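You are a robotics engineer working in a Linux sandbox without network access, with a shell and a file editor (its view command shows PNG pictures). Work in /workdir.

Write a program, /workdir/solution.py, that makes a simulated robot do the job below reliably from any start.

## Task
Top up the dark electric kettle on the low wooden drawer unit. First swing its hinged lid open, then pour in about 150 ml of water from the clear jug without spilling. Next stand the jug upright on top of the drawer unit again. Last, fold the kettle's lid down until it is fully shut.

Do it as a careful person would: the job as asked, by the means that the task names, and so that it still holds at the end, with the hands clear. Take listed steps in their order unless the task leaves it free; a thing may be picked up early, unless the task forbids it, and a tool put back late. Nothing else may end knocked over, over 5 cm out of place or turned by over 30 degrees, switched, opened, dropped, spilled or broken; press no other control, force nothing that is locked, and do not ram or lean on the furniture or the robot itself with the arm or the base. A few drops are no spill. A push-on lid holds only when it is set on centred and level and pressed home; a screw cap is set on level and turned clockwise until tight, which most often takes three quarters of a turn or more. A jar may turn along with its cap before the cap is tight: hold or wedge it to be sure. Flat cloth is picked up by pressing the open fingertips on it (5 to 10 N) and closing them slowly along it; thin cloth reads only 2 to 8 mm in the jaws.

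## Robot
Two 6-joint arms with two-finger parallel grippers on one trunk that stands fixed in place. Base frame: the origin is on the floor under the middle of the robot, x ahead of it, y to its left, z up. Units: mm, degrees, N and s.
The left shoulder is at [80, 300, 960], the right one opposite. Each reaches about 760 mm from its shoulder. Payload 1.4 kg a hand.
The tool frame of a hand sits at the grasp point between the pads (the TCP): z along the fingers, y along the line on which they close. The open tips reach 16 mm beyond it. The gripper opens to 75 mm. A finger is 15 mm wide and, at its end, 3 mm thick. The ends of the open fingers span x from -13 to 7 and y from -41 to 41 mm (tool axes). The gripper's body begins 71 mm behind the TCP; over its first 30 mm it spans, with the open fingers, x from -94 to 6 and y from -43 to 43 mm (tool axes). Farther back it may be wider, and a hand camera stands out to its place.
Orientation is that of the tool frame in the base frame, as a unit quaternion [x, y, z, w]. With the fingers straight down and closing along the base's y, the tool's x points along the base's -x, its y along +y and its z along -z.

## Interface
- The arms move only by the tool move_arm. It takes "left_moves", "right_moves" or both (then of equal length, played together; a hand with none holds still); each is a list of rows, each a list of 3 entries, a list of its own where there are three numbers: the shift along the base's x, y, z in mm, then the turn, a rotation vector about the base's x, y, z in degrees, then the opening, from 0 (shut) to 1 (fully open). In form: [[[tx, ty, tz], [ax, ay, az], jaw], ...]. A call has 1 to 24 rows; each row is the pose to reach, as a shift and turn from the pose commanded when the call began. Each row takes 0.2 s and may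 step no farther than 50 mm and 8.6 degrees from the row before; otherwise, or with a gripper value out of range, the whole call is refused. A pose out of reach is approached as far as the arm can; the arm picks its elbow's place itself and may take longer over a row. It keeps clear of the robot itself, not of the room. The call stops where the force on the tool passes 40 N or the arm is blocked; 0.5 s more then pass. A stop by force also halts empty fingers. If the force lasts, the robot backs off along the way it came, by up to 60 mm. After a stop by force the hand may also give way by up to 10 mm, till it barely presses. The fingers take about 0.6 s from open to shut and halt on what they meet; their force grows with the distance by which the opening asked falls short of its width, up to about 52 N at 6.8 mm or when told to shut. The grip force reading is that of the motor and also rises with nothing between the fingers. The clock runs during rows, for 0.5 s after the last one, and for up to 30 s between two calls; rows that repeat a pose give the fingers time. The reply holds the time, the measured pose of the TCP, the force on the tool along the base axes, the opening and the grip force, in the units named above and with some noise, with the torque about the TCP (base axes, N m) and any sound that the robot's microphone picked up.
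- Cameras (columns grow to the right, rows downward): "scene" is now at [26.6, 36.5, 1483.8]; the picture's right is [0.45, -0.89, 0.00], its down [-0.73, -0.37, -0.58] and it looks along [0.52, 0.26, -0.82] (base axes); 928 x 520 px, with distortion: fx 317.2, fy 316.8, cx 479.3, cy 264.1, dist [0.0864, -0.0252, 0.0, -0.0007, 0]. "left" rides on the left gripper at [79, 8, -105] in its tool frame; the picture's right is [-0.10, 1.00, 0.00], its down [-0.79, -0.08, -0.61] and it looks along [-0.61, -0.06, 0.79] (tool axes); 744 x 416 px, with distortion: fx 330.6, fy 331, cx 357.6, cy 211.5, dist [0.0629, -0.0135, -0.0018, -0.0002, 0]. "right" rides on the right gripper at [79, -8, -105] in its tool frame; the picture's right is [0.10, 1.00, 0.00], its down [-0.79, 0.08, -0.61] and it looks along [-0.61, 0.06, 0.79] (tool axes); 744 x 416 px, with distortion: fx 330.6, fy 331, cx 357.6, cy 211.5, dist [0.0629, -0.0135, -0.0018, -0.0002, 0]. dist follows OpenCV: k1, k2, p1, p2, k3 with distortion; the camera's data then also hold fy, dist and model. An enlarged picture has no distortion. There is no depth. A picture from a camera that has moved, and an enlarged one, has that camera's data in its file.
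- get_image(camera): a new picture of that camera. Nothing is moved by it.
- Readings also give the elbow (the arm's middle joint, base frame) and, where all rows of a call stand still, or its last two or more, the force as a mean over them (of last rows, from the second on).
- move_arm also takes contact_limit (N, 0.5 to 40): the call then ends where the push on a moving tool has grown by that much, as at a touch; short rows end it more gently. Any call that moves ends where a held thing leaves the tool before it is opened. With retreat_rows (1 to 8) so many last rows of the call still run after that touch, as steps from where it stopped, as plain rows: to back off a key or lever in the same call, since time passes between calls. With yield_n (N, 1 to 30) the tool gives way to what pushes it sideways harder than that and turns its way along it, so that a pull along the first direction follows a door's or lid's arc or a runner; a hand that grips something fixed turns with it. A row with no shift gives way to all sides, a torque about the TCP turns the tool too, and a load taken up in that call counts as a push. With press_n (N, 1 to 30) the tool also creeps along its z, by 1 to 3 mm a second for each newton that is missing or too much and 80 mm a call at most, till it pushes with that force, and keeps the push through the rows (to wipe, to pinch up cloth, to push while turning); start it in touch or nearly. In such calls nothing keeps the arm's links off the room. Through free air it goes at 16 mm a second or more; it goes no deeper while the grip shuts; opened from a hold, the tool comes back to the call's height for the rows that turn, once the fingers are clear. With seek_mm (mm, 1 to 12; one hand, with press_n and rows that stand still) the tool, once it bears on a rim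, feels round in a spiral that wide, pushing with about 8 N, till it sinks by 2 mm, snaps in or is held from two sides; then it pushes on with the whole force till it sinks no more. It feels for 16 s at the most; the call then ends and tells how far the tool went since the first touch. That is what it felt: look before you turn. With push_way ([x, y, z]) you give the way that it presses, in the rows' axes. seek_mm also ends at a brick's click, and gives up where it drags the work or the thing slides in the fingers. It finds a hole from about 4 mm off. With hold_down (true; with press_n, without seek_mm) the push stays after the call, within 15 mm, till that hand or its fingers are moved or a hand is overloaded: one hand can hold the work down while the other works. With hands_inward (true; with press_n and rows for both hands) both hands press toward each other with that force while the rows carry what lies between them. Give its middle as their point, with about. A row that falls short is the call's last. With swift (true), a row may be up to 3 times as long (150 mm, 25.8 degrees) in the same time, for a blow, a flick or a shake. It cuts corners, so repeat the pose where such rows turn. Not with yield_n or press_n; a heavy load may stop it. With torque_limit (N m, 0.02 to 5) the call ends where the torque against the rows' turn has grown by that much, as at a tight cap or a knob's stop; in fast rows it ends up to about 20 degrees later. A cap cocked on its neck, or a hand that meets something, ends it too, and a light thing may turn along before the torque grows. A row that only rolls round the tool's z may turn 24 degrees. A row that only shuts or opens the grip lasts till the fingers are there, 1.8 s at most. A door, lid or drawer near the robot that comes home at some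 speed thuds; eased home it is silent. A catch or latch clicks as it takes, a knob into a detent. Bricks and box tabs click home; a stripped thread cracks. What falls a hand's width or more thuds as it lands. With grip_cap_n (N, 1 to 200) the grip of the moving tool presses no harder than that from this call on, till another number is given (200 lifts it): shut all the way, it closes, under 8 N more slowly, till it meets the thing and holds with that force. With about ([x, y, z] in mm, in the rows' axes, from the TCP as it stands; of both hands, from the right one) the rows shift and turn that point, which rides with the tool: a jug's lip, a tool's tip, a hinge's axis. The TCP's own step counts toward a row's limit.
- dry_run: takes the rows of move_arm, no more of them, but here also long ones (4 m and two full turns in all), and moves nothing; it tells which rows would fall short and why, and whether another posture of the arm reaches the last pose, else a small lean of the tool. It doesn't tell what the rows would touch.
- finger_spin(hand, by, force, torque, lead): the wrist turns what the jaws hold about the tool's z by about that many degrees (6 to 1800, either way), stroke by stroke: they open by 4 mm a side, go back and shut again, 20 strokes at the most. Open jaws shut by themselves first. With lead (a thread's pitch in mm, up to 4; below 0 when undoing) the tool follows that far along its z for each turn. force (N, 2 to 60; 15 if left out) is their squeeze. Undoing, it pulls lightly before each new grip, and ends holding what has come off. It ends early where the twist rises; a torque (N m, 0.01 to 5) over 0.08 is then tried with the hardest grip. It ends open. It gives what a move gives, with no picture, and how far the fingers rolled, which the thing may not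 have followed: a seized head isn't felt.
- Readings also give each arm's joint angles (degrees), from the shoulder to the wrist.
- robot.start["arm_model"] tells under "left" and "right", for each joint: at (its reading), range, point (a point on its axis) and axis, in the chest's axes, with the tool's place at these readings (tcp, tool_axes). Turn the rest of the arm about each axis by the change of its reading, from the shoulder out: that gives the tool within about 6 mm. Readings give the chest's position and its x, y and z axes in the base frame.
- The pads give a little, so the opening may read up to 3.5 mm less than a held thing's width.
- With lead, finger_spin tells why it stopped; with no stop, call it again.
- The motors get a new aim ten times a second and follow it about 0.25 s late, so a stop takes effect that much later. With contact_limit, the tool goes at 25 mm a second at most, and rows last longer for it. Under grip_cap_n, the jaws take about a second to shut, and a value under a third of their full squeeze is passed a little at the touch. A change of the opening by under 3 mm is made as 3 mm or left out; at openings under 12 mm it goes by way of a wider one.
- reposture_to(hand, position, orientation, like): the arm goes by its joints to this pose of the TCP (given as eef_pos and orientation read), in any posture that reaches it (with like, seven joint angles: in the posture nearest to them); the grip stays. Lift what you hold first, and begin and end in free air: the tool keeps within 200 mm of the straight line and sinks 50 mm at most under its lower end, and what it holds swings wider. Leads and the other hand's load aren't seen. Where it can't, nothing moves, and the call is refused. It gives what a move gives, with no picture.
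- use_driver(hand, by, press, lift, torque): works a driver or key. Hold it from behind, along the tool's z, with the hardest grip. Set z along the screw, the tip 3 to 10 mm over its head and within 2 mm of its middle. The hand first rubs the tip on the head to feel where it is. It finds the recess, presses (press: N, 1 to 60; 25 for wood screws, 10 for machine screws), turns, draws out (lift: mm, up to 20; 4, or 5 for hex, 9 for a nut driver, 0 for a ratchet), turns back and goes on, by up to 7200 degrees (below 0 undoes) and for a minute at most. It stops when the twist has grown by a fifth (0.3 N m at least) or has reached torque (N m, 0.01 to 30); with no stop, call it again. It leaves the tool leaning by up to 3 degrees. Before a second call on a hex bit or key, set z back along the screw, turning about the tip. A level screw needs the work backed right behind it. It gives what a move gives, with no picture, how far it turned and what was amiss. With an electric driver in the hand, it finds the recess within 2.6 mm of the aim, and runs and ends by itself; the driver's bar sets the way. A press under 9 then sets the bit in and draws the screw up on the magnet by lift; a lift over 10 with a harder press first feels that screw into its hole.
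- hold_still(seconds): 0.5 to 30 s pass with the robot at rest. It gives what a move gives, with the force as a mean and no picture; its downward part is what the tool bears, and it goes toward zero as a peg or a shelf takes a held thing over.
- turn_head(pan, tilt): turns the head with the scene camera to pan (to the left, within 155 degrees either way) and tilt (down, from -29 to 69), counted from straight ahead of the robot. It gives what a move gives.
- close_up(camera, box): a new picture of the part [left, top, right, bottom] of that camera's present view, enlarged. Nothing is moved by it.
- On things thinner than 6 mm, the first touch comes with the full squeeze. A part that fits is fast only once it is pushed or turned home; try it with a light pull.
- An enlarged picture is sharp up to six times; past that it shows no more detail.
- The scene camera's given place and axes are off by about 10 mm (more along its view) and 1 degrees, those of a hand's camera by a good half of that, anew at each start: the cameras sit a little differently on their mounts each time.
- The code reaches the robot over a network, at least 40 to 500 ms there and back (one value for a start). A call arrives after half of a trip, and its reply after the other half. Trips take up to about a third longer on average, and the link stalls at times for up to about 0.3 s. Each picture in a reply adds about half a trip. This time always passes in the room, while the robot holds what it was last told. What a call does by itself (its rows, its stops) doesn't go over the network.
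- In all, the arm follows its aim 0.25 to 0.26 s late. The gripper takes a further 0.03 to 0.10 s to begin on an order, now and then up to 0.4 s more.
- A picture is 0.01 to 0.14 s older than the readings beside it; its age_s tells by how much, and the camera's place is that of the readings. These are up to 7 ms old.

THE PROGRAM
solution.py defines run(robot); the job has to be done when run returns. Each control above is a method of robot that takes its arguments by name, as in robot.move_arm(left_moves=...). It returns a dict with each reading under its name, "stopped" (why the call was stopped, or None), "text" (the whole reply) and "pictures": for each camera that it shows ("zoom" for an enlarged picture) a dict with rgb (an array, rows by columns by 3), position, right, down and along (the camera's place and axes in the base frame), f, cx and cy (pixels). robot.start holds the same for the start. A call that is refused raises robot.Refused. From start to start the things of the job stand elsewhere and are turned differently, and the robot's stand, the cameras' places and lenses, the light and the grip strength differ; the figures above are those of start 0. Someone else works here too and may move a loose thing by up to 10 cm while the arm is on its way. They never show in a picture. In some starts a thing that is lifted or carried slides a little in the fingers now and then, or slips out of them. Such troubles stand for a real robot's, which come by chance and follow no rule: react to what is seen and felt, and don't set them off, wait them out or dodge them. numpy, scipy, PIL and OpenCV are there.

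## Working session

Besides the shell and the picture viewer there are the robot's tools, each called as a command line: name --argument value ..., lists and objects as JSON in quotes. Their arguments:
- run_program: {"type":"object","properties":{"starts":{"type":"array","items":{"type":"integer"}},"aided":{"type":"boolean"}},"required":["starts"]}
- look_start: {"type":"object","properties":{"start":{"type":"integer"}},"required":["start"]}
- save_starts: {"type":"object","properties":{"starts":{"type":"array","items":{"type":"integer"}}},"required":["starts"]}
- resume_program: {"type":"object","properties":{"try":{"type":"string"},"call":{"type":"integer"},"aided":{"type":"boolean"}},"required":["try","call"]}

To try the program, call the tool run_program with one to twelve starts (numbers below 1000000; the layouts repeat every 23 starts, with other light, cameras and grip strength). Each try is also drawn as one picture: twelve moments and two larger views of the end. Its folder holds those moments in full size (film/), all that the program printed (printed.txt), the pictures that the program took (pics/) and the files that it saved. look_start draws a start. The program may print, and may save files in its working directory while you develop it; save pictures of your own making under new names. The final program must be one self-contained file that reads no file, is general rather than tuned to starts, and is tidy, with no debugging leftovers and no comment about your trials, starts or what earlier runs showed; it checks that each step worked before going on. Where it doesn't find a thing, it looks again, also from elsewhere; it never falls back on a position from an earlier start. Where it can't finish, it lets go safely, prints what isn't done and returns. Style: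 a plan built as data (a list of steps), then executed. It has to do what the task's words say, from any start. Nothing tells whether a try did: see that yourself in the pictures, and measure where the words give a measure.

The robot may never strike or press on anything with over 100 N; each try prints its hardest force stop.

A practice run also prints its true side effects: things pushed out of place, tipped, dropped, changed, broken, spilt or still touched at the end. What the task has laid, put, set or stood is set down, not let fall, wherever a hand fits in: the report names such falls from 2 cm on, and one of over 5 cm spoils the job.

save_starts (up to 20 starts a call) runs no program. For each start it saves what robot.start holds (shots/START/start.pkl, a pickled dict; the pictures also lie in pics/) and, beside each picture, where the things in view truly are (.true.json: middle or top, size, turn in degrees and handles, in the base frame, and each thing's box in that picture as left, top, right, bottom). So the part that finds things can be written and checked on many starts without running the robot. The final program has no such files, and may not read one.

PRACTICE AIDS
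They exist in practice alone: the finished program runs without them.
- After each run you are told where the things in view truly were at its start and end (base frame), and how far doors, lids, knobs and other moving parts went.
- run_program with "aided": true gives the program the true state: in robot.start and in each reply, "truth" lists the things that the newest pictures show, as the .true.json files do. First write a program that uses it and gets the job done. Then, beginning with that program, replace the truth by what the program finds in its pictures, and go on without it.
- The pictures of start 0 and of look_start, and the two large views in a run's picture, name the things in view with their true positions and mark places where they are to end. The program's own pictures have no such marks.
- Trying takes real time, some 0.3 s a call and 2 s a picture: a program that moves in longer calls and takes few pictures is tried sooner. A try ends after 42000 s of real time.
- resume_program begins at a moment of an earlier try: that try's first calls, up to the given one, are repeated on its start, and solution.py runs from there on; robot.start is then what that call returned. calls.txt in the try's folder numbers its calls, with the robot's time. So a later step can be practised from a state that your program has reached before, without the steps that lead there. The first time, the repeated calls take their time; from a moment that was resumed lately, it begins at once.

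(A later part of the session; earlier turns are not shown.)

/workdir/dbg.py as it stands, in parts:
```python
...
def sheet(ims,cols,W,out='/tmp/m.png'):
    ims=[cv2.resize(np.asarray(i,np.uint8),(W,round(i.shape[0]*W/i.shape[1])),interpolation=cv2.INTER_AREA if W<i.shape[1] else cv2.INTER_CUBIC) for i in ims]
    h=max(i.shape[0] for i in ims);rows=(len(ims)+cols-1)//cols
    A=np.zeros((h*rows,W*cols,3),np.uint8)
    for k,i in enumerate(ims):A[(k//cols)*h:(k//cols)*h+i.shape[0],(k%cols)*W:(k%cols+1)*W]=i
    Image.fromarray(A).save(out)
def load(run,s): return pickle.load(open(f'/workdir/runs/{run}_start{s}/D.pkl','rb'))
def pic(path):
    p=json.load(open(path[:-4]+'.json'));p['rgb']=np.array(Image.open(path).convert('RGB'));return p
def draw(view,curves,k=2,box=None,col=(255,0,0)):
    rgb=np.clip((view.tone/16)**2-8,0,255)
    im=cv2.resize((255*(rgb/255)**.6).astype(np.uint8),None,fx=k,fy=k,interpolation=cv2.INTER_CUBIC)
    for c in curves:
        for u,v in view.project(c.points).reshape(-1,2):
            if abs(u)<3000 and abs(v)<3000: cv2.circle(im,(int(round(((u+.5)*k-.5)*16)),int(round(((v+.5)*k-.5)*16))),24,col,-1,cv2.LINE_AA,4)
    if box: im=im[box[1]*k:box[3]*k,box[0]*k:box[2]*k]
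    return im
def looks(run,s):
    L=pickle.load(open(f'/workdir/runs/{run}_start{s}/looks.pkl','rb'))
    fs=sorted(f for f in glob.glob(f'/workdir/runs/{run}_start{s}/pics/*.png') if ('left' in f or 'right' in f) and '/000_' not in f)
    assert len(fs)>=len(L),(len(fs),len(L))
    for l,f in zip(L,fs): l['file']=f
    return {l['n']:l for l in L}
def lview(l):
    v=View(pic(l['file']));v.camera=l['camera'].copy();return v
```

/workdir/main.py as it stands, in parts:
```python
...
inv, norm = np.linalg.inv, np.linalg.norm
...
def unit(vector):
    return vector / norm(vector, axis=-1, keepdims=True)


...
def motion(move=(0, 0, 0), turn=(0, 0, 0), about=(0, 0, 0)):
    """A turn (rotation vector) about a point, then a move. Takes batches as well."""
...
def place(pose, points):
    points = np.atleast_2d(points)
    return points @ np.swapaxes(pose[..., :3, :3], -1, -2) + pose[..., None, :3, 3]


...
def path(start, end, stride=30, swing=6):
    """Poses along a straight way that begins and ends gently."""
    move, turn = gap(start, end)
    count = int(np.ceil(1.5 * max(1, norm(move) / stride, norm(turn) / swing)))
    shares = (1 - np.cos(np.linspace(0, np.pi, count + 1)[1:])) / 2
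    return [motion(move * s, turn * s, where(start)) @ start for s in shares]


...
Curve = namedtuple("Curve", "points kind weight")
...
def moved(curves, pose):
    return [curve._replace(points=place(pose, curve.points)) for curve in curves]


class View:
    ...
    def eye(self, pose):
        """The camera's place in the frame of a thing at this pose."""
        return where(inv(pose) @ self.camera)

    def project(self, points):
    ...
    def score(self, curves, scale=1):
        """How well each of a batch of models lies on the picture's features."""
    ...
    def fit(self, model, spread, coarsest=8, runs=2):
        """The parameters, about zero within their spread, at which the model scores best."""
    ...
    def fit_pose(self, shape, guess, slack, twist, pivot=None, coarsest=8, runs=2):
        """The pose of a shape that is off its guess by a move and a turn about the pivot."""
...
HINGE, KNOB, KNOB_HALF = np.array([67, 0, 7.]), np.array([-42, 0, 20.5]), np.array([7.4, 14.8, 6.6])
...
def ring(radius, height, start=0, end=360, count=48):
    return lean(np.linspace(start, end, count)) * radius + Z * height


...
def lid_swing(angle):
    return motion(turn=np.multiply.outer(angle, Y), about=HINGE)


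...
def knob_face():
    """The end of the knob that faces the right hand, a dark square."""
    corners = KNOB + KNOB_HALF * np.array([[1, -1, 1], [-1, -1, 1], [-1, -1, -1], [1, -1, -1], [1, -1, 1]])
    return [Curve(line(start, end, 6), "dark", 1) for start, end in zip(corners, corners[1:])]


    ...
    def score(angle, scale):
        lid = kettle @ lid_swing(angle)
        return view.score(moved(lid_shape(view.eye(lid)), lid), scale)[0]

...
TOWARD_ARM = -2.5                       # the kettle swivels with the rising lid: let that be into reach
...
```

View /workdir/runs/037_start110/pics/160_zoom.png

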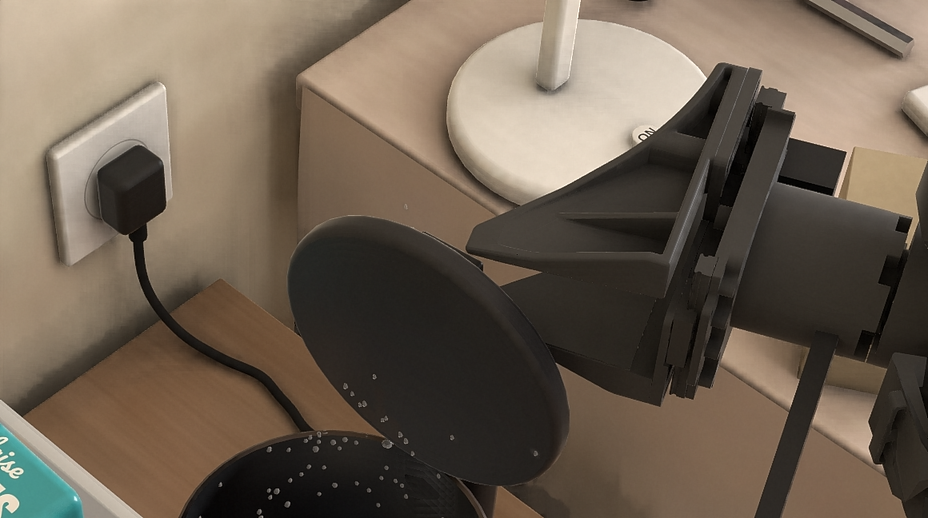

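View /workdir/runs/037_start110/pics/161_right.png

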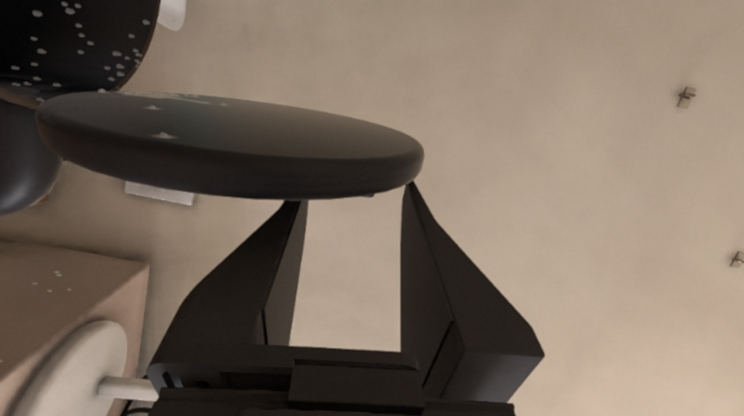

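```bash
cd /workdir && ls runs/037_start110/pics; cat runs/037_start110/calls.txt | tail -12; grep -n -A22 '>> grip_knob' runs/036_start110/log.txt | cut -c1-210 | sed -n 24,75p
```

```text
159_scene.json
159_scene.png
160_zoom.json
160_zoom.png
161_right.json
161_right.png
163_zoom.json
163_zoom.png
164_left.json
164_left.png
124 224.3 s move_arm
125 224.5 s get_image
126 226.9 s move_arm
127 228.1 s move_arm
128 229.2 s move_arm
129 230.6 s move_arm
130 230.9 s get_image
131 231.3 s close_up
132 231.7 s get_image
133 233.8 s move_arm
134 234.0 s close_up
135 234.4 s get_image
--
198:>> grip_knob #121
199-   #122 t221.8 r n22 P 591.4 -184.2 913.3 F -2.3 0.2 2.7 w74.5 | lid 83.4 K 551.0 -31.0 719.0 t1 y-37.0 J 424.0 107.0 660.0 t0 y-159.0
200-   look #123 right
201-   knob sc 0.69 shift -15.6 0.0 5.4
202-   #124 t224.3 r n6 P 623.3 -125.3 927.8 F -6.6 -0.3 1.7 w41.5 | lid 83.4 K 551.0 -31.0 719.0 t1 y-37.0 J 424.0 107.0 660.0 t0 y-159.0
203-   look #125 right
204-   knob sc 0.59 shift -3.6 0.0 -1.8
205-   #126 t226.9 r n7 P 609.1 -78.6 923.4 F 4.4 -0.5 -1.6 w41.5 | lid 83.4 K 551.0 -31.0 719.0 t1 y-37.0 J 424.0 107.0 660.0 t0 y-159.0
206-   #127 t228.1 r n2 P 607.5 -77.0 924.8 F 6.3 0.3 -2.5 w41.5 | lid 83.4 K 551.0 -31.0 719.0 t1 y-37.0 J 424.0 107.0 660.0 t0 y-159.0
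207-   #128 t229.2 r n2 P 607.0 -76.7 925.3 F -2.3 -0.6 -1.5 w41.5 | lid 83.4 K 551.0 -31.0 719.0 t1 y-37.0 J 424.0 107.0 660.0 t0 y-159.0
208-   #129 t230.6 r n3 P 602.4 -72.6 925.2 F 5.0 0.2 -3.5 w41.5 | lid 83.4 K 551.0 -31.0 719.0 t1 y-37.0 J 424.0 107.0 660.0 t0 y-159.0
209-   #130 t233.0 r n7 P 602.7 -72.7 927.3 F 2.9 0.0 -2.6 w0.0 | lid 59.9 K 551.0 -31.0 719.0 t1 y-37.0 J 424.0 107.0 660.0 t0 y-159.0
210-!! the fingers missed the lid's knob
211->> clear_hands #130
212-   #131 t234.9 r n6 P 602.9 -73.2 927.0 F 1.7 -0.9 -1.4 w0.0 | lid 59.9 K 551.0 -31.0 719.0 t1 y-37.0 J 424.0 107.0 660.0 t0 y-159.0
213-   #132 t237.1 r n7 P 585.6 -160.3 931.9 F 3.7 0.0 -2.3 w0.0 | lid 59.9 K 551.0 -31.0 719.0 t1 y-37.0 J 424.0 107.0 660.0 t0 y-159.0
214-   #133 t242.3 r n22 P 346.3 -300.9 948.4 F 2.9 -0.7 0.1 w75.0 | lid 59.8 K 551.0 -31.0 719.0 t1 y-37.0 J 424.0 107.0 660.0 t0 y-159.0
215-<< clear_hands None lid 82.6 V 130.2 offL -16.9 0.9 0.6 offR 6.3 -8.6 -19.5 skew 4.8 -0.6 -0.8 |  lid 59.8 K 551.0 -31.0 719.0 t1 y-37.0 J 424.0 107.0 660.0 t0 y-159.0
216->> lid_is_shut #133
217-   fit round_parts sc 0.43 move 22.5 1.3 -28.9 turn 0.1 1.2 -0.0
218-   fit shape sc 0.33 move 0.6 -0.1 -0.8 turn -0.0 0.1 -1.3
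219-   fit shape sc 0.33 move 0.2 -0.1 -0.3 turn 0.0 0.0 -0.3
220-   kettle angle 0.2 merit 0.30 yaw -51.9
--
250:>> grip_knob #141
251-   #142 t259.3 r n19 P 451.4 -84.4 876.2 F -1.6 0.5 2.0 w75.0 | lid 2.6 K 551.0 -31.0 719.0 t1 y-37.0 J 424.0 107.0 660.0 t0 y-159.0
252-   #143 t260.5 r n2 P 454.5 -83.0 877.1 F -3.8 -1.9 0.5 w75.0 | lid 2.6 K 551.0 -31.0 719.0 t1 y-37.0 J 424.0 107.0 660.0 t0 y-159.0
253-   look #144 right
254-   knob sc 0.69 shift -7.8 0.0 9.0
255-   fit lid_shape sc 0.63 move -1.6 -0.9 -2.7 turn -2.1 4.5 1.3
256-   #145 t263.1 r n6 P 486.6 -24.3 874.0 F -3.4 -2.2 1.1 w41.0 | lid 2.6 K 551.0 -31.0 719.0 t1 y-37.0 J 424.0 107.0 660.0 t0 y-159.0
257-   look #146 right
258-   knob sc 0.56 shift 2.4 0.0 2.4
259-   #147 t265.5 r n6 P 506.0 -3.2 837.9 F -3.3 -2.7 2.2 w41.0 | lid 2.6 K 551.0 -31.0 719.0 t1 y-37.0 J 424.0 107.0 660.0 t0 y-159.0
260-   #148 t266.8 r n3 P 506.8 -2.1 831.7 F -2.5 -3.3 3.8 w41.0 | lid 2.6 K 551.0 -31.0 719.0 t1 y-37.0 J 424.0 107.0 660.0 t0 y-159.0
261-   #149 t269.1 r n7 P 506.6 -1.7 831.5 F -1.3 -1.9 1.6 w14.5 | lid 2.4 K 551.0 -31.0 719.0 t1 y-37.0 J 424.0 107.0 660.0 t0 y-159.0
262-<< grip_knob None lid 1.2 V 130.2 offL -16.9 0.9 0.6 offR 0.5 -8.0 -9.0 skew 4.8 -0.6 -0.8 |  lid 2.4 K 551.0 -31.0 719.0 t1 y-37.0 J 424.0 107.0 660.0 t0 y-159.0
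263->> lower_lid #149
264-   #150 t271.3 r n7 P 506.4 -1.4 831.5 F -2.9 -1.2 2.1 w14.8 | lid 2.4 K 551.0 -31.0 719.0 t1 y-37.0 J 424.0 107.0 660.0 t0 y-159.0
265-   #151 t272.3 r n1 P 506.9 -2.3 831.4 F -4.2 -1.6 3.2 w14.8 | lid 2.4 K 551.0 -31.0 719.0 t1 y-37.0 J 424.0 107.0 660.0 t0 y-159.0
266-<< lower_lid None lid 1.2 V 130.2 offL -16.9 0.9 0.6 offR 0.5 -8.0 -9.0 skew 4.8 -0.6 -0.8 |  lid 2.4 K 551.0 -31.0 719.0 t1 y-37.0 J 424.0 107.0 660.0 t0 y-159.0
267->> press_lid_home #151
268-   #152 t273.5 r n2 P 506.6 -2.6 831.0 F 0.7 -0.1 1.8 w14.8 | lid 2.4 K 551.0 -31.0 719.0 t1 y-37.0 J 424.0 107.0 660.0 t0 y-159.0
269-   #153 t274.7 r n2 P 506.9 -3.4 830.1 F -0.1 0.3 3.3 w14.8 | lid 2.3 K 551.0 -31.0 719.0 t1 y-37.0 J 424.0 107.0 660.0 t0 y-159.0
270-   #154 t275.9 r n2 P 506.0 -2.6 829.5 F -0.9 -1.1 3.1 w14.8 | lid 2.1 K 551.0 -31.0 719.0 t1 y-37.0 J 424.0 107.0 660.0 t0 y-159.0
271-   #155 t277.1 r n2 P 506.2 -3.9 828.3 F -1.7 0.1 7.6 w14.5 | lid 1.8 K 551.0 -31.0 719.0 t1 y-37.0 J 424.0 107.0 660.0 t0 y-159.0
272-   #156 t278.3 r n2 P 506.0 -4.4 827.6 F -0.5 0.9 8.5 w14.5 | lid 1.6 K 551.0 -31.0 719.0 t1 y-37.0 J 424.0 107.0 660.0 t0 y-159.0
```

View /workdir/runs/037_start110/pics/163_zoom.png

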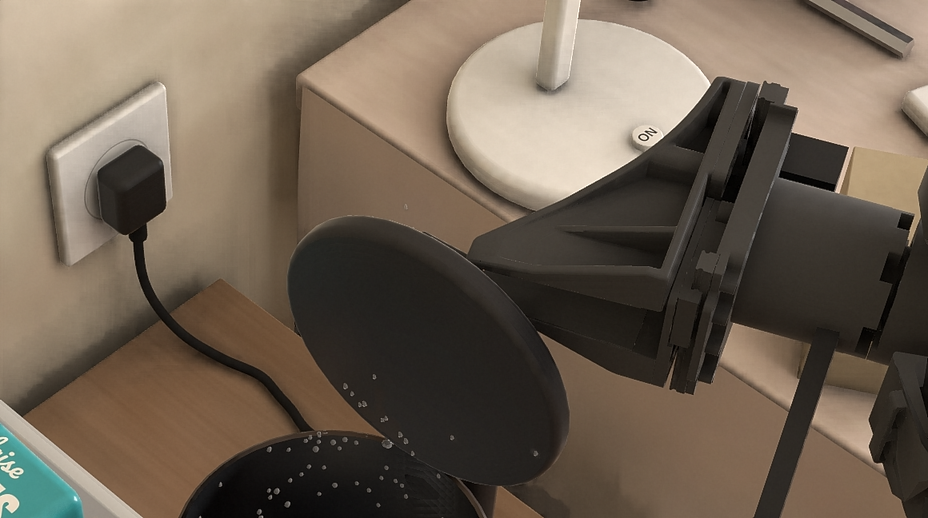

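```bash
cd /workdir && ls runs | awk -F_ '{print $1}' | uniq -c | tail -14; ls runs/035_start103/pics | head -50 | tr '\n' ' '; ls runs/035_start111/pics | tr '\n' ' '
cat > n1.py <<'E'
from dbg import *
L=looks('036',110)
ims=[]
for n in (123,125):
    l=L[n];v=lview(l)
    ang=82.6
    lid=motion(l['offset'])@l['kettle']@lid_swing(ang) if n==123 else lid
    span=45 if n==123 else 18
    axis=np.arange(-span,span,.6);sh=np.array(list(product(axis,[0],axis)))
    m=v.score(moved(knob_face(),lid@motion(sh)),2);lid=lid@motion(sh[m.argmax()])
    print(n,v.eye(lid),sh[m.argmax()])
    cs=knob_face()+[Curve(ring(68,6,count=90),'edge',1)]
    ims.append(draw(v,moved(cs,lid)))
sheet(ims,1,1100)
E
python n1.py
```

```text
      2 024
      6 025
      6 026
      4 027
      3 028
      7 029
      4 030
      1 031
      8 032
      6 033
      6 034
     12 035
      3 036
      1 037
000_left.json 000_left.png 000_right.json 000_right.png 000_scene.json 000_scene.png 002_scene.json 002_scene.png 003_zoom.json 003_zoom.png 006_left.json 006_left.png 007_left.json 007_left.png 010_left.json 010_left.png 014_right.json 014_right.png 015_right.json 015_right.png 018_right.json 018_right.png 035_scene.json 035_scene.png 036_zoom.json 036_zoom.png 039_left.json 039_left.png 041_left.json 041_left.png 044_right.json 044_right.png 046_right.json 046_right.png 061_scene.json 061_scene.png 062_zoom.json 062_zoom.png 065_left.json 065_left.png 067_left.json 067_left.png 070_right.json 070_right.png 072_right.json 072_right.png 115_scene.json 115_scene.png 116_zoom.json 116_zoom.png 000_left.json 000_left.png 000_right.json 000_right.png 000_scene.json 000_scene.png 002_scene.json 002_scene.png 003_zoom.json 003_zoom.png 006_left.json 006_left.png 007_left.json 007_left.png 009_left.json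 009_left.png 012_right.json 012_right.png 013_right.json 013_right.png 015_right.json 015_right.png 060_scene.json 060_scene.png 061_zoom.json 061_zoom.png 063_scene.json 063_scene.png 064_zoom.json 064_zoom.png 065_zoom.json 065_zoom.png 070_left.json 070_left.png 072_left.json 072_left.png 076_left.json 076_left.png 079_left.json 079_left.png 081_left.json 081_left.png 084_scene.json 084_scene.png 085_zoom.json 085_zoom.png 086_zoom.json 086_zoom.png 087_zoom.json 087_zoom.png 090_scene.json 090_scene.png 091_zoom.json 091_zoom.png 092_zoom.json 092_zoom.png 093_zoom.json 093_zoom.png 096_scene.json 096_scene.png 097_zoom.json 097_zoom.png 101_left.json 101_left.png 105_left.json 105_left.png 113_left.json 113_left.png 121_left.json 121_left.png 123_left.json 123_left.png 126_left.json 126_left.png 137_scene.json 137_scene.png 138_zoom.json 138_zoom.png 139_zoom.json 139_zoom.png 141_scene.json 141_scene.png 142_zoom.json 142_zoom.png 144_right.json 144_right.png 151_right.json 151_right.png 165_scene.json 165_scene.png 166_zoom.json 166_zoom.png 167_zoom.json 167_zoom.png 168_zoom.json 168_zoom.png 170_scene.json 170_scene.png 171_zoom.json 171_zoom.png 172_zoom.json 172_zoom.png 173_zoom.json 173_zoom.png 175_scene.json 175_scene.png 176_zoom.json 176_zoom.png 177_zoom.json 177_zoom.png 178_zoom.json 178_zoom.png 180_scene.json 180_scene.png 181_zoom.json 181_zoom.png 182_zoom.json 182_zoom.png 183_zoom.json 183_zoom.png 123 [ -16.8 -224.9   43.1] [-15.6   0.    5.4]
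125 [ -29.2 -158.7   35.3] [-3.6  0.  -1.8]
```

View /tmp/m.png

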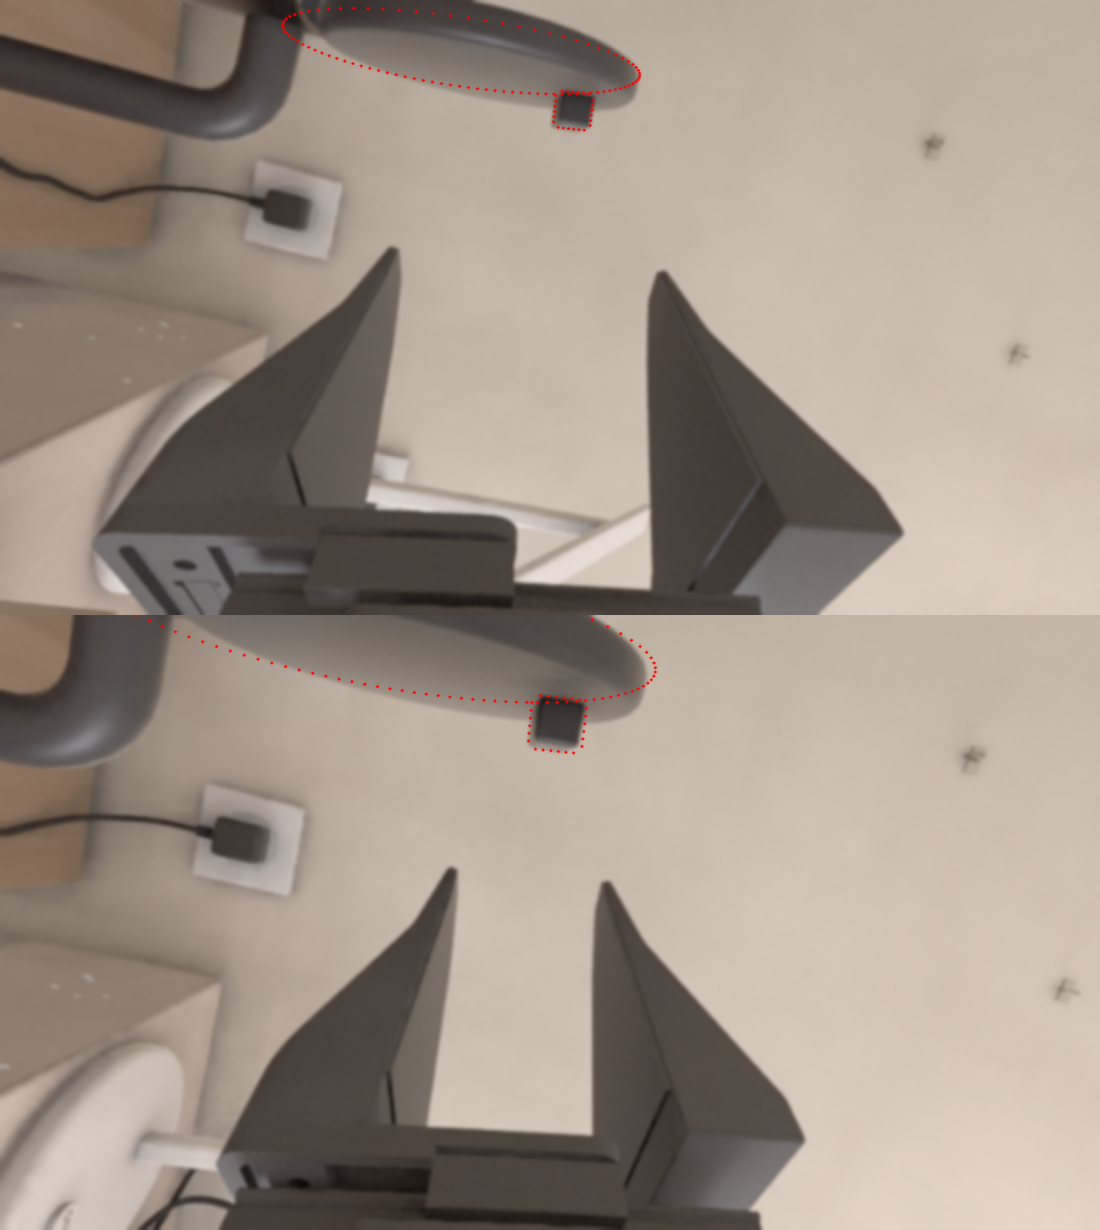

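```bash
cd /workdir && cat > n2.py <<'E'
from dbg import *
import os,re
# collect all knob looks of dev runs, with the lid pose that the program then believed
D=[]
for d in sorted(glob.glob('runs/0[23]*_start*')):
    run,s=d[5:8],int(d.split('start')[1])
    if int(run)<29 or not os.path.exists(d+'/looks.pkl') or run=='037': continue
    try: L=looks(run,s)
    except AssertionError as e: print('skip',d);continue
    txt=open(d+'/log.txt').read().split('\n')
    ang=None;cur=None
    for i,x in enumerate(txt):
        if x.startswith('<< lid_is'): ang=float(x.split()[4])
        if x.startswith('>> grip_knob'): cur=dict(run=run,s=s,ang=ang,looks=[],ok=None);D.append(cur)
        if cur is not None and x.strip().startswith('knob sc'):
            j=i-1
            while 'look #' not in txt[j]: j-=1
            cur['looks'].append(L[int(txt[j].split('#')[1].split()[0])])
        if cur is not None and x.startswith('<< grip_knob'): cur['ok']=True;cur=None
        if cur is not None and x.startswith('!!'): cur['ok']=False;cur=None
D=[c for c in D if len(c['looks'])==2]
def fk(v,lid,span):
    axis=np.arange(-span,span,.6);sh=np.array(list(product(axis,[0],axis)))
    m=v.score(moved(knob_face(),lid@motion(sh)),2);return lid@motion(sh[m.argmax()])
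for c in D:
    a,b=c['looks'];v=lview(a)
    lid=fk(v,motion(a['offset'])@a['kettle']@lid_swing(c['ang']),45)
    if c['ang']<30:
        knob=place(lid,KNOB)[0];seen=v.fit_pose(lid_shape,lid,7,1.5,knob,4)[0]
        lid=motion(place(seen,KNOB)[0]-knob,Z*TOWARD_ARM,knob)@lid
    c['lid1']=lid;c['lid2']=fk(lview(b),lid,18)
pickle.dump(D,open('/tmp/knobs.pkl','wb'));print(len(D))
E
time python n2.py
cat > n3.py <<'E'
from dbg import *
D=pickle.load(open('/tmp/knobs.pkl','rb'))
def fine(v,lid):
    face=KNOB-Y*KNOB_HALF[1];ray=unit(face-v.eye(lid))
    def pose(p): return lid@motion(p[...,:1]*X+p[...,1:2]*ray+p[...,2:3]*Z,p[...,3:]*Y,face)
    p,sc=v.fit(lambda p:moved(knob_face(),pose(p)),np.array([1,12,1,3]),2)
    return p,sc,pose(p)
ims={0:[],1:[]}
for c in sorted(D,key=lambda c:c['ang']>30):
    o=[]
    for l,lid in zip(c['looks'],(c['lid1'],c['lid2'])):
        v=lview(l);p,sc,P=fine(v,lid);o.append('d%.0f dy %5.1f rot %4.1f sc %.2f'%(norm(v.eye(lid)-KNOB),p[1],p[3],sc))
    u=v.project(place(P,KNOB-Y*15))[0].astype(int)
    im=draw(v,moved(knob_face(),P),3);im=np.pad(im,((150,150),(150,150),(0,0)))[u[1]*3+150-110:u[1]*3+150+110,u[0]*3+150-110:u[0]*3+150+110].copy()
    cv2.putText(im,'%d %.0f'%(c['s'],p[1]),(3,18),0,.6,(0,255,0),2);ims[int(c['ang']>30)].append(im)
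    print(c['run'],'%3d'%c['s'],'%4.1f'%c['ang'],c['ok'],*o,sep=' | ')
sheet(ims[0][-24:]+ims[1][-24:],8,170)
E
time python n3.py
```

```text
73
029 |  39 | -0.6 | True | d224 dy   6.0 rot -0.1 sc 0.62 | d155 dy  -2.2 rot -0.1 sc 0.71
029 |  40 |  0.2 | True | d236 dy   8.3 rot -1.6 sc 0.70 | d159 dy   2.8 rot -2.0 sc 0.71
029 |  41 | -0.5 | True | d248 dy  24.3 rot  0.7 sc 0.63 | d161 dy  12.2 rot  0.3 sc 0.73
029 |  42 | -0.5 | True | d243 dy  -2.2 rot  0.5 sc 0.56 | d160 dy   8.0 rot  0.7 sc 0.67
029 |  43 |  0.2 | True | d258 dy  15.9 rot -1.0 sc 0.70 | d166 dy  -1.7 rot -0.3 sc 0.71
029 |  44 | -0.3 | True | d222 dy  27.3 rot  0.1 sc 0.63 | d147 dy   5.6 rot -1.1 sc 0.72
029 |  45 | -0.3 | True | d242 dy  -4.2 rot  1.8 sc 0.60 | d152 dy   1.9 rot  1.8 sc 0.69
030 |  28 | -0.5 | True | d244 dy   6.1 rot -4.1 sc 0.61 | d156 dy   2.8 rot -2.6 sc 0.72
030 |  31 | -0.3 | True | d226 dy  -1.8 rot -1.9 sc 0.67 | d149 dy   4.9 rot -2.2 sc 0.74
030 |  35 | -0.3 | True | d239 dy  -4.8 rot  2.0 sc 0.66 | d161 dy   7.1 rot  2.0 sc 0.76
030 |  42 | -0.4 | True | d244 dy  -0.1 rot  1.4 sc 0.58 | d162 dy   7.5 rot  0.8 sc 0.67
031 |  42 | -0.4 | True | d242 dy  -9.7 rot  2.0 sc 0.53 | d161 dy   8.1 rot  0.8 sc 0.67
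032 |  47 |  0.2 | True | d231 dy  11.5 rot  2.4 sc 0.63 | d161 dy  -0.1 rot  3.7 sc 0.70
032 |  49 |  0.3 | True | d243 dy  12.3 rot -1.6 sc 0.70 | d146 dy   3.2 rot -1.2 sc 0.73
032 |  50 |  0.2 | True | d233 dy  22.9 rot  1.1 sc 0.63 | d152 dy  17.1 rot  1.4 sc 0.66
032 |  51 |  0.3 | True | d232 dy  11.3 rot -4.7 sc 0.72 | d159 dy   0.6 rot -3.3 sc 0.75
032 |  53 |  0.1 | True | d242 dy  26.9 rot  0.6 sc 0.77 | d158 dy  13.2 rot  1.8 sc 0.78
032 |  58 |  0.3 | True | d246 dy  11.7 rot -1.4 sc 0.73 | d164 dy   6.3 rot  0.2 sc 0.79
032 |  65 | -0.3 | True | d217 dy  11.9 rot  0.4 sc 0.70 | d152 dy   5.3 rot  0.3 sc 0.81
032 |  66 |  0.3 | True | d248 dy  -8.1 rot -1.8 sc 0.69 | d175 dy -22.7 rot -0.9 sc 0.68
033 |  65 | -0.4 | True | d217 dy  15.7 rot  0.1 sc 0.66 | d153 dy   5.5 rot  0.5 sc 0.79
033 |  66 |  0.1 | True | d226 dy   7.9 rot -1.6 sc 0.71 | d143 dy   0.4 rot -0.5 sc 0.63
033 |  70 | -0.3 | True | d254 dy  -5.2 rot  3.8 sc 0.60 | d168 dy  -0.2 rot  3.9 sc 0.76
033 |  70 |  0.1 | True | d250 dy  -0.5 rot  2.8 sc 0.69 | d170 dy   1.2 rot  3.5 sc 0.76
033 |  70 |  0.1 | True | d246 dy   6.7 rot  1.2 sc 0.72 | d168 dy   3.6 rot  3.8 sc 0.77
033 |  70 |  0.2 | True | d249 dy   7.9 rot  2.7 sc 0.68 | d168 dy   0.4 rot  4.8 sc 0.79
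033 |  70 |  0.1 | True | d246 dy  10.6 rot  1.1 sc 0.70 | d169 dy   2.1 rot  3.4 sc 0.79
033 |  76 | -0.3 | True | d229 dy  21.5 rot -0.1 sc 0.62 | d158 dy   1.2 rot  2.0 sc 0.69
033 |  88 |  0.2 | True | d244 dy  12.2 rot -0.1 sc 0.77 | d169 dy   9.5 rot -0.4 sc 0.81
033 |  88 |  1.0 | True | d246 dy   5.4 rot -0.4 sc 0.77 | d170 dy   8.5 rot  1.3 sc 0.81
033 |  89 | -0.5 | True | d205 dy   1.8 rot  0.5 sc 0.61 | d140 dy   2.6 rot -0.1 sc 0.63
034 |  42 | -0.3 | True | d244 dy  -1.4 rot  1.3 sc 0.56 | d162 dy   7.9 rot -0.2 sc 0.68
034 |  70 | -0.1 | True | d256 dy  22.0 rot  1.5 sc 0.62 | d169 dy   1.8 rot  3.0 sc 0.76
034 |  74 | -0.2 | True | d252 dy  12.6 rot -3.2 sc 0.65 | d164 dy   3.9 rot -2.3 sc 0.73
034 |  76 | -0.3 | True | d235 dy  19.3 rot  0.0 sc 0.60 | d158 dy  -3.1 rot  3.5 sc 0.70
034 |  81 | -0.2 | True | d255 dy  -3.0 rot  1.5 sc 0.60 | d160 dy   9.5 rot  0.9 sc 0.74
034 |  89 | -0.1 | True | d214 dy   0.1 rot -0.3 sc 0.66 | d158 dy   2.6 rot  0.3 sc 0.70
036 | 103 | -0.3 | True | d245 dy  -0.6 rot  2.3 sc 0.58 | d173 dy   5.0 rot  2.2 sc 0.71
036 | 110 |  0.2 | True | d243 dy   7.5 rot  0.5 sc 0.70 | d159 dy  12.0 rot -0.0 sc 0.79
036 | 110 |  1.2 | True | d237 dy  -0.1 rot  2.0 sc 0.70 | d160 dy  12.4 rot  2.1 sc 0.79
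036 | 111 |  0.1 | True | d240 dy   2.9 rot -0.7 sc 0.75 | d161 dy  -0.1 rot  0.2 sc 0.77
029 |  39 | 81.2 | True | d224 dy -17.7 rot -1.0 sc 0.68 | d174 dy -13.5 rot -0.1 sc 0.74
029 |  40 | 79.2 | True | d227 dy  -3.8 rot -0.7 sc 0.70 | d174 dy -13.0 rot -0.1 sc 0.73
029 |  41 | 84.3 | True | d228 dy   8.7 rot  1.5 sc 0.70 | d152 dy  24.8 rot  0.6 sc 0.75
029 |  43 | 79.5 | True | d234 dy   9.9 rot  3.9 sc 0.75 | d173 dy   4.5 rot  3.2 sc 0.78
029 |  44 | 84.8 | True | d214 dy  22.7 rot  0.2 sc 0.68 | d139 dy  13.5 rot -0.8 sc 0.72
029 |  45 | 82.6 | True | d222 dy  -5.8 rot  2.4 sc 0.66 | d156 dy  -0.8 rot  4.3 sc 0.73
030 |  28 | 79.9 | True | d225 dy  16.0 rot -3.4 sc 0.72 | d157 dy   3.6 rot -1.7 sc 0.74
030 |  31 | 83.7 | True | d219 dy   3.5 rot  0.2 sc 0.68 | d146 dy   8.9 rot -1.1 sc 0.76
030 |  35 | 82.9 | True | d230 dy   0.1 rot  2.9 sc 0.71 | d160 dy   6.9 rot  5.0 sc 0.78
032 |  47 | 82.4 | True | d230 dy -15.5 rot  1.8 sc 0.65 | d171 dy  -9.2 rot  4.3 sc 0.76
032 |  49 | 82.3 | True | d214 dy   7.6 rot  1.8 sc 0.66 | d151 dy  -3.1 rot  2.6 sc 0.72
032 |  50 | 81.3 | True | d222 dy   8.8 rot  1.3 sc 0.69 | d156 dy  -1.3 rot  0.9 sc 0.74
032 |  51 | 84.0 | True | d225 dy   9.2 rot -4.1 sc 0.72 | d164 dy  -7.2 rot -5.2 sc 0.76
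032 |  53 | 84.6 | True | d225 dy   6.6 rot -1.3 sc 0.80 | d168 dy  -3.3 rot -0.5 sc 0.84
032 |  58 | 82.1 | True | d232 dy   0.7 rot  3.2 sc 0.74 | d168 dy   2.7 rot  4.6 sc 0.84
032 |  66 | 80.7 | False | d242 dy -16.5 rot  2.8 sc 0.68 | d201 dy -14.7 rot  1.7 sc 0.68
032 |  66 | 76.8 | True | d243 dy -15.5 rot  3.0 sc 0.64 | d183 dy -24.5 rot  3.3 sc 0.72
033 |  65 | 85.0 | True | d219 dy  22.8 rot  0.5 sc 0.78 | d175 dy  15.3 rot  0.5 sc 0.79
033 |  66 | 79.8 | True | d208 dy  11.8 rot  3.1 sc 0.66 | d141 dy   3.9 rot  2.5 sc 0.76
033 |  70 | 84.7 | False | d241 dy   7.2 rot -0.4 sc 0.77 | d238 dy   6.8 rot -0.8 sc 0.80
033 |  76 | 84.2 | True | d228 dy  -4.4 rot -1.2 sc 0.73 | d159 dy -15.4 rot -1.0 sc 0.77
033 |  88 | 82.2 | True | d238 dy  15.4 rot  3.0 sc 0.77 | d171 dy  16.5 rot  3.0 sc 0.82
033 |  89 | 80.1 | True | d208 dy  17.4 rot  1.6 sc 0.70 | d163 dy  11.0 rot  2.1 sc 0.77
034 |  42 | 85.0 | True | d226 dy   8.4 rot  0.3 sc 0.74 | d186 dy  12.9 rot  1.3 sc 0.72
034 |  70 | 84.5 | True | d236 dy  -2.4 rot  2.3 sc 0.86 | d169 dy  -1.2 rot  2.6 sc 0.85
034 |  74 | 84.8 | True | d232 dy  16.5 rot -4.8 sc 0.77 | d165 dy   1.3 rot -5.0 sc 0.76
034 |  76 | 84.7 | True | d225 dy  -8.9 rot -1.3 sc 0.76 | d158 dy -17.4 rot -1.3 sc 0.78
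034 |  81 | 84.7 | True | d228 dy  10.7 rot  0.6 sc 0.74 | d161 dy  12.9 rot  1.7 sc 0.76
034 |  89 | 84.8 | True | d228 dy   7.3 rot -1.1 sc 0.68 | d159 dy  -2.2 rot -1.0 sc 0.75
036 | 103 | 84.6 | True | d240 dy  -4.7 rot  1.9 sc 0.68 | d172 dy   4.8 rot  2.0 sc 0.71
036 | 110 | 82.6 | False | d227 dy  -5.0 rot  2.2 sc 0.66 | d160 dy  24.6 rot  3.8 sc 0.79
036 | 111 | 82.4 | True | d229 dy  14.3 rot  2.6 sc 0.73 | d183 dy   7.5 rot  2.7 sc 0.78
real	0m14.789s
user	0m13.732s
sys	0m0.842s

real	0m8.611s
user	0m8.465s
sys	0m0.442s
```

View /tmp/m.png

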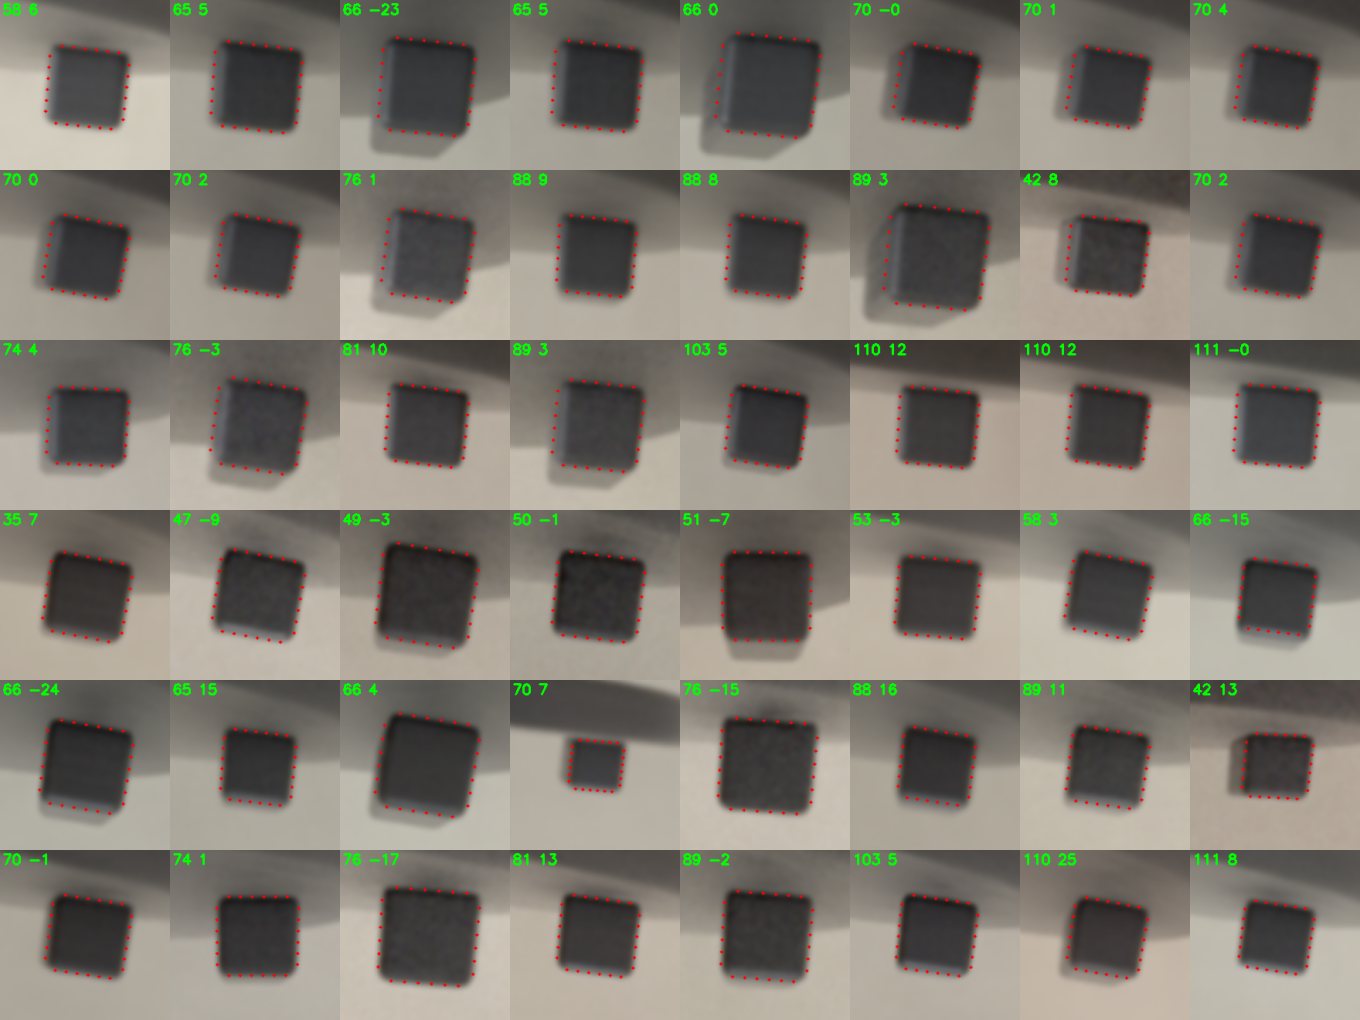

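```bash
cd /workdir && for d in runs/034_* runs/035_* runs/036_* runs/037_*; do echo $d $(stat -c %y $d/printed.txt | cut -c6-19) $(stat -c %y $d/pics/000_scene.png 2>/dev/null| cut -c6-19); done; cat runs/035_start103/printed.txt; cat runs/035_start103/pics/018_right.json
cat > n4.py <<'E'
from dbg import *
fs=['035_start103/pics/%03d_right.png'%n for n in (15,18,44,46,70,72)]+['035_start111/pics/%03d_right.png'%n for n in (144,151)]
sheet([(255*(pic('runs/'+f)['rgb']/255)**.6) for f in fs],2,620)
E
python n4.py
```

```text
runs/034_start42 01-03 20:32:14 01-01 00:00:00
runs/034_start70 01-03 21:16:43 01-01 00:00:00
runs/034_start74 01-03 20:31:26 01-01 00:00:00
runs/034_start76 01-03 20:29:38 01-01 00:00:00
runs/034_start81 01-03 20:28:50 01-01 00:00:00
runs/034_start89 01-03 20:30:28 01-01 00:00:00
runs/035_start100 01-03 22:06:17 01-01 00:00:00
runs/035_start101 01-03 22:49:02 01-01 00:00:00
runs/035_start102 01-03 21:58:09 01-01 00:00:00
runs/035_start103 01-03 22:21:16 01-01 00:00:00
runs/035_start104 01-03 22:53:32 01-01 00:00:00
runs/035_start105 01-03 22:47:51 01-01 00:00:00
runs/035_start106 01-03 22:02:40 01-01 00:00:00
runs/035_start107 01-03 21:58:26 01-01 00:00:00
runs/035_start108 01-03 22:01:18 01-01 00:00:00
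runs/035_start109 01-03 21:56:19 01-01 00:00:00
runs/035_start110 01-03 22:17:07 01-01 00:00:00
runs/035_start111 01-03 22:05:56 01-01 00:00:00
runs/036_start103 01-03 23:54:49 01-01 00:00:00
runs/036_start110 01-04 00:09:13 01-01 00:00:00
runs/036_start111 01-03 23:59:37 01-01 00:00:00
runs/037_start110 01-04 03:09:15
Setback: the fingers missed the lid's knob.
Setback: the fingers missed the lid's knob.
Setback: the left arm was stopped: stopped in row 6 (left hand): the held thing left the tool; the commanded pose is now the measured one.
Setback: the left arm was stopped: stopped in row 10 (left hand): the held thing left the tool; the commanded pose is now the measured one.
Done: about 157 ml poured, the jug stands, the lid is shut.
{"position": [385.7, -135.7, 859.4], "right": [-0.7902, 0.6047, -0.0997], "down": [-0.249, -0.1682, 0.9538], "along": [0.5599, 0.7785, 0.2836], "f": 330.6, "cx": 357.6, "cy": 211.5, "fy": 331.0, "dist": [0.0629, -0.0135, -0.0018, -0.0002, 0], "model": "radial", "age_s": 0.092}
```

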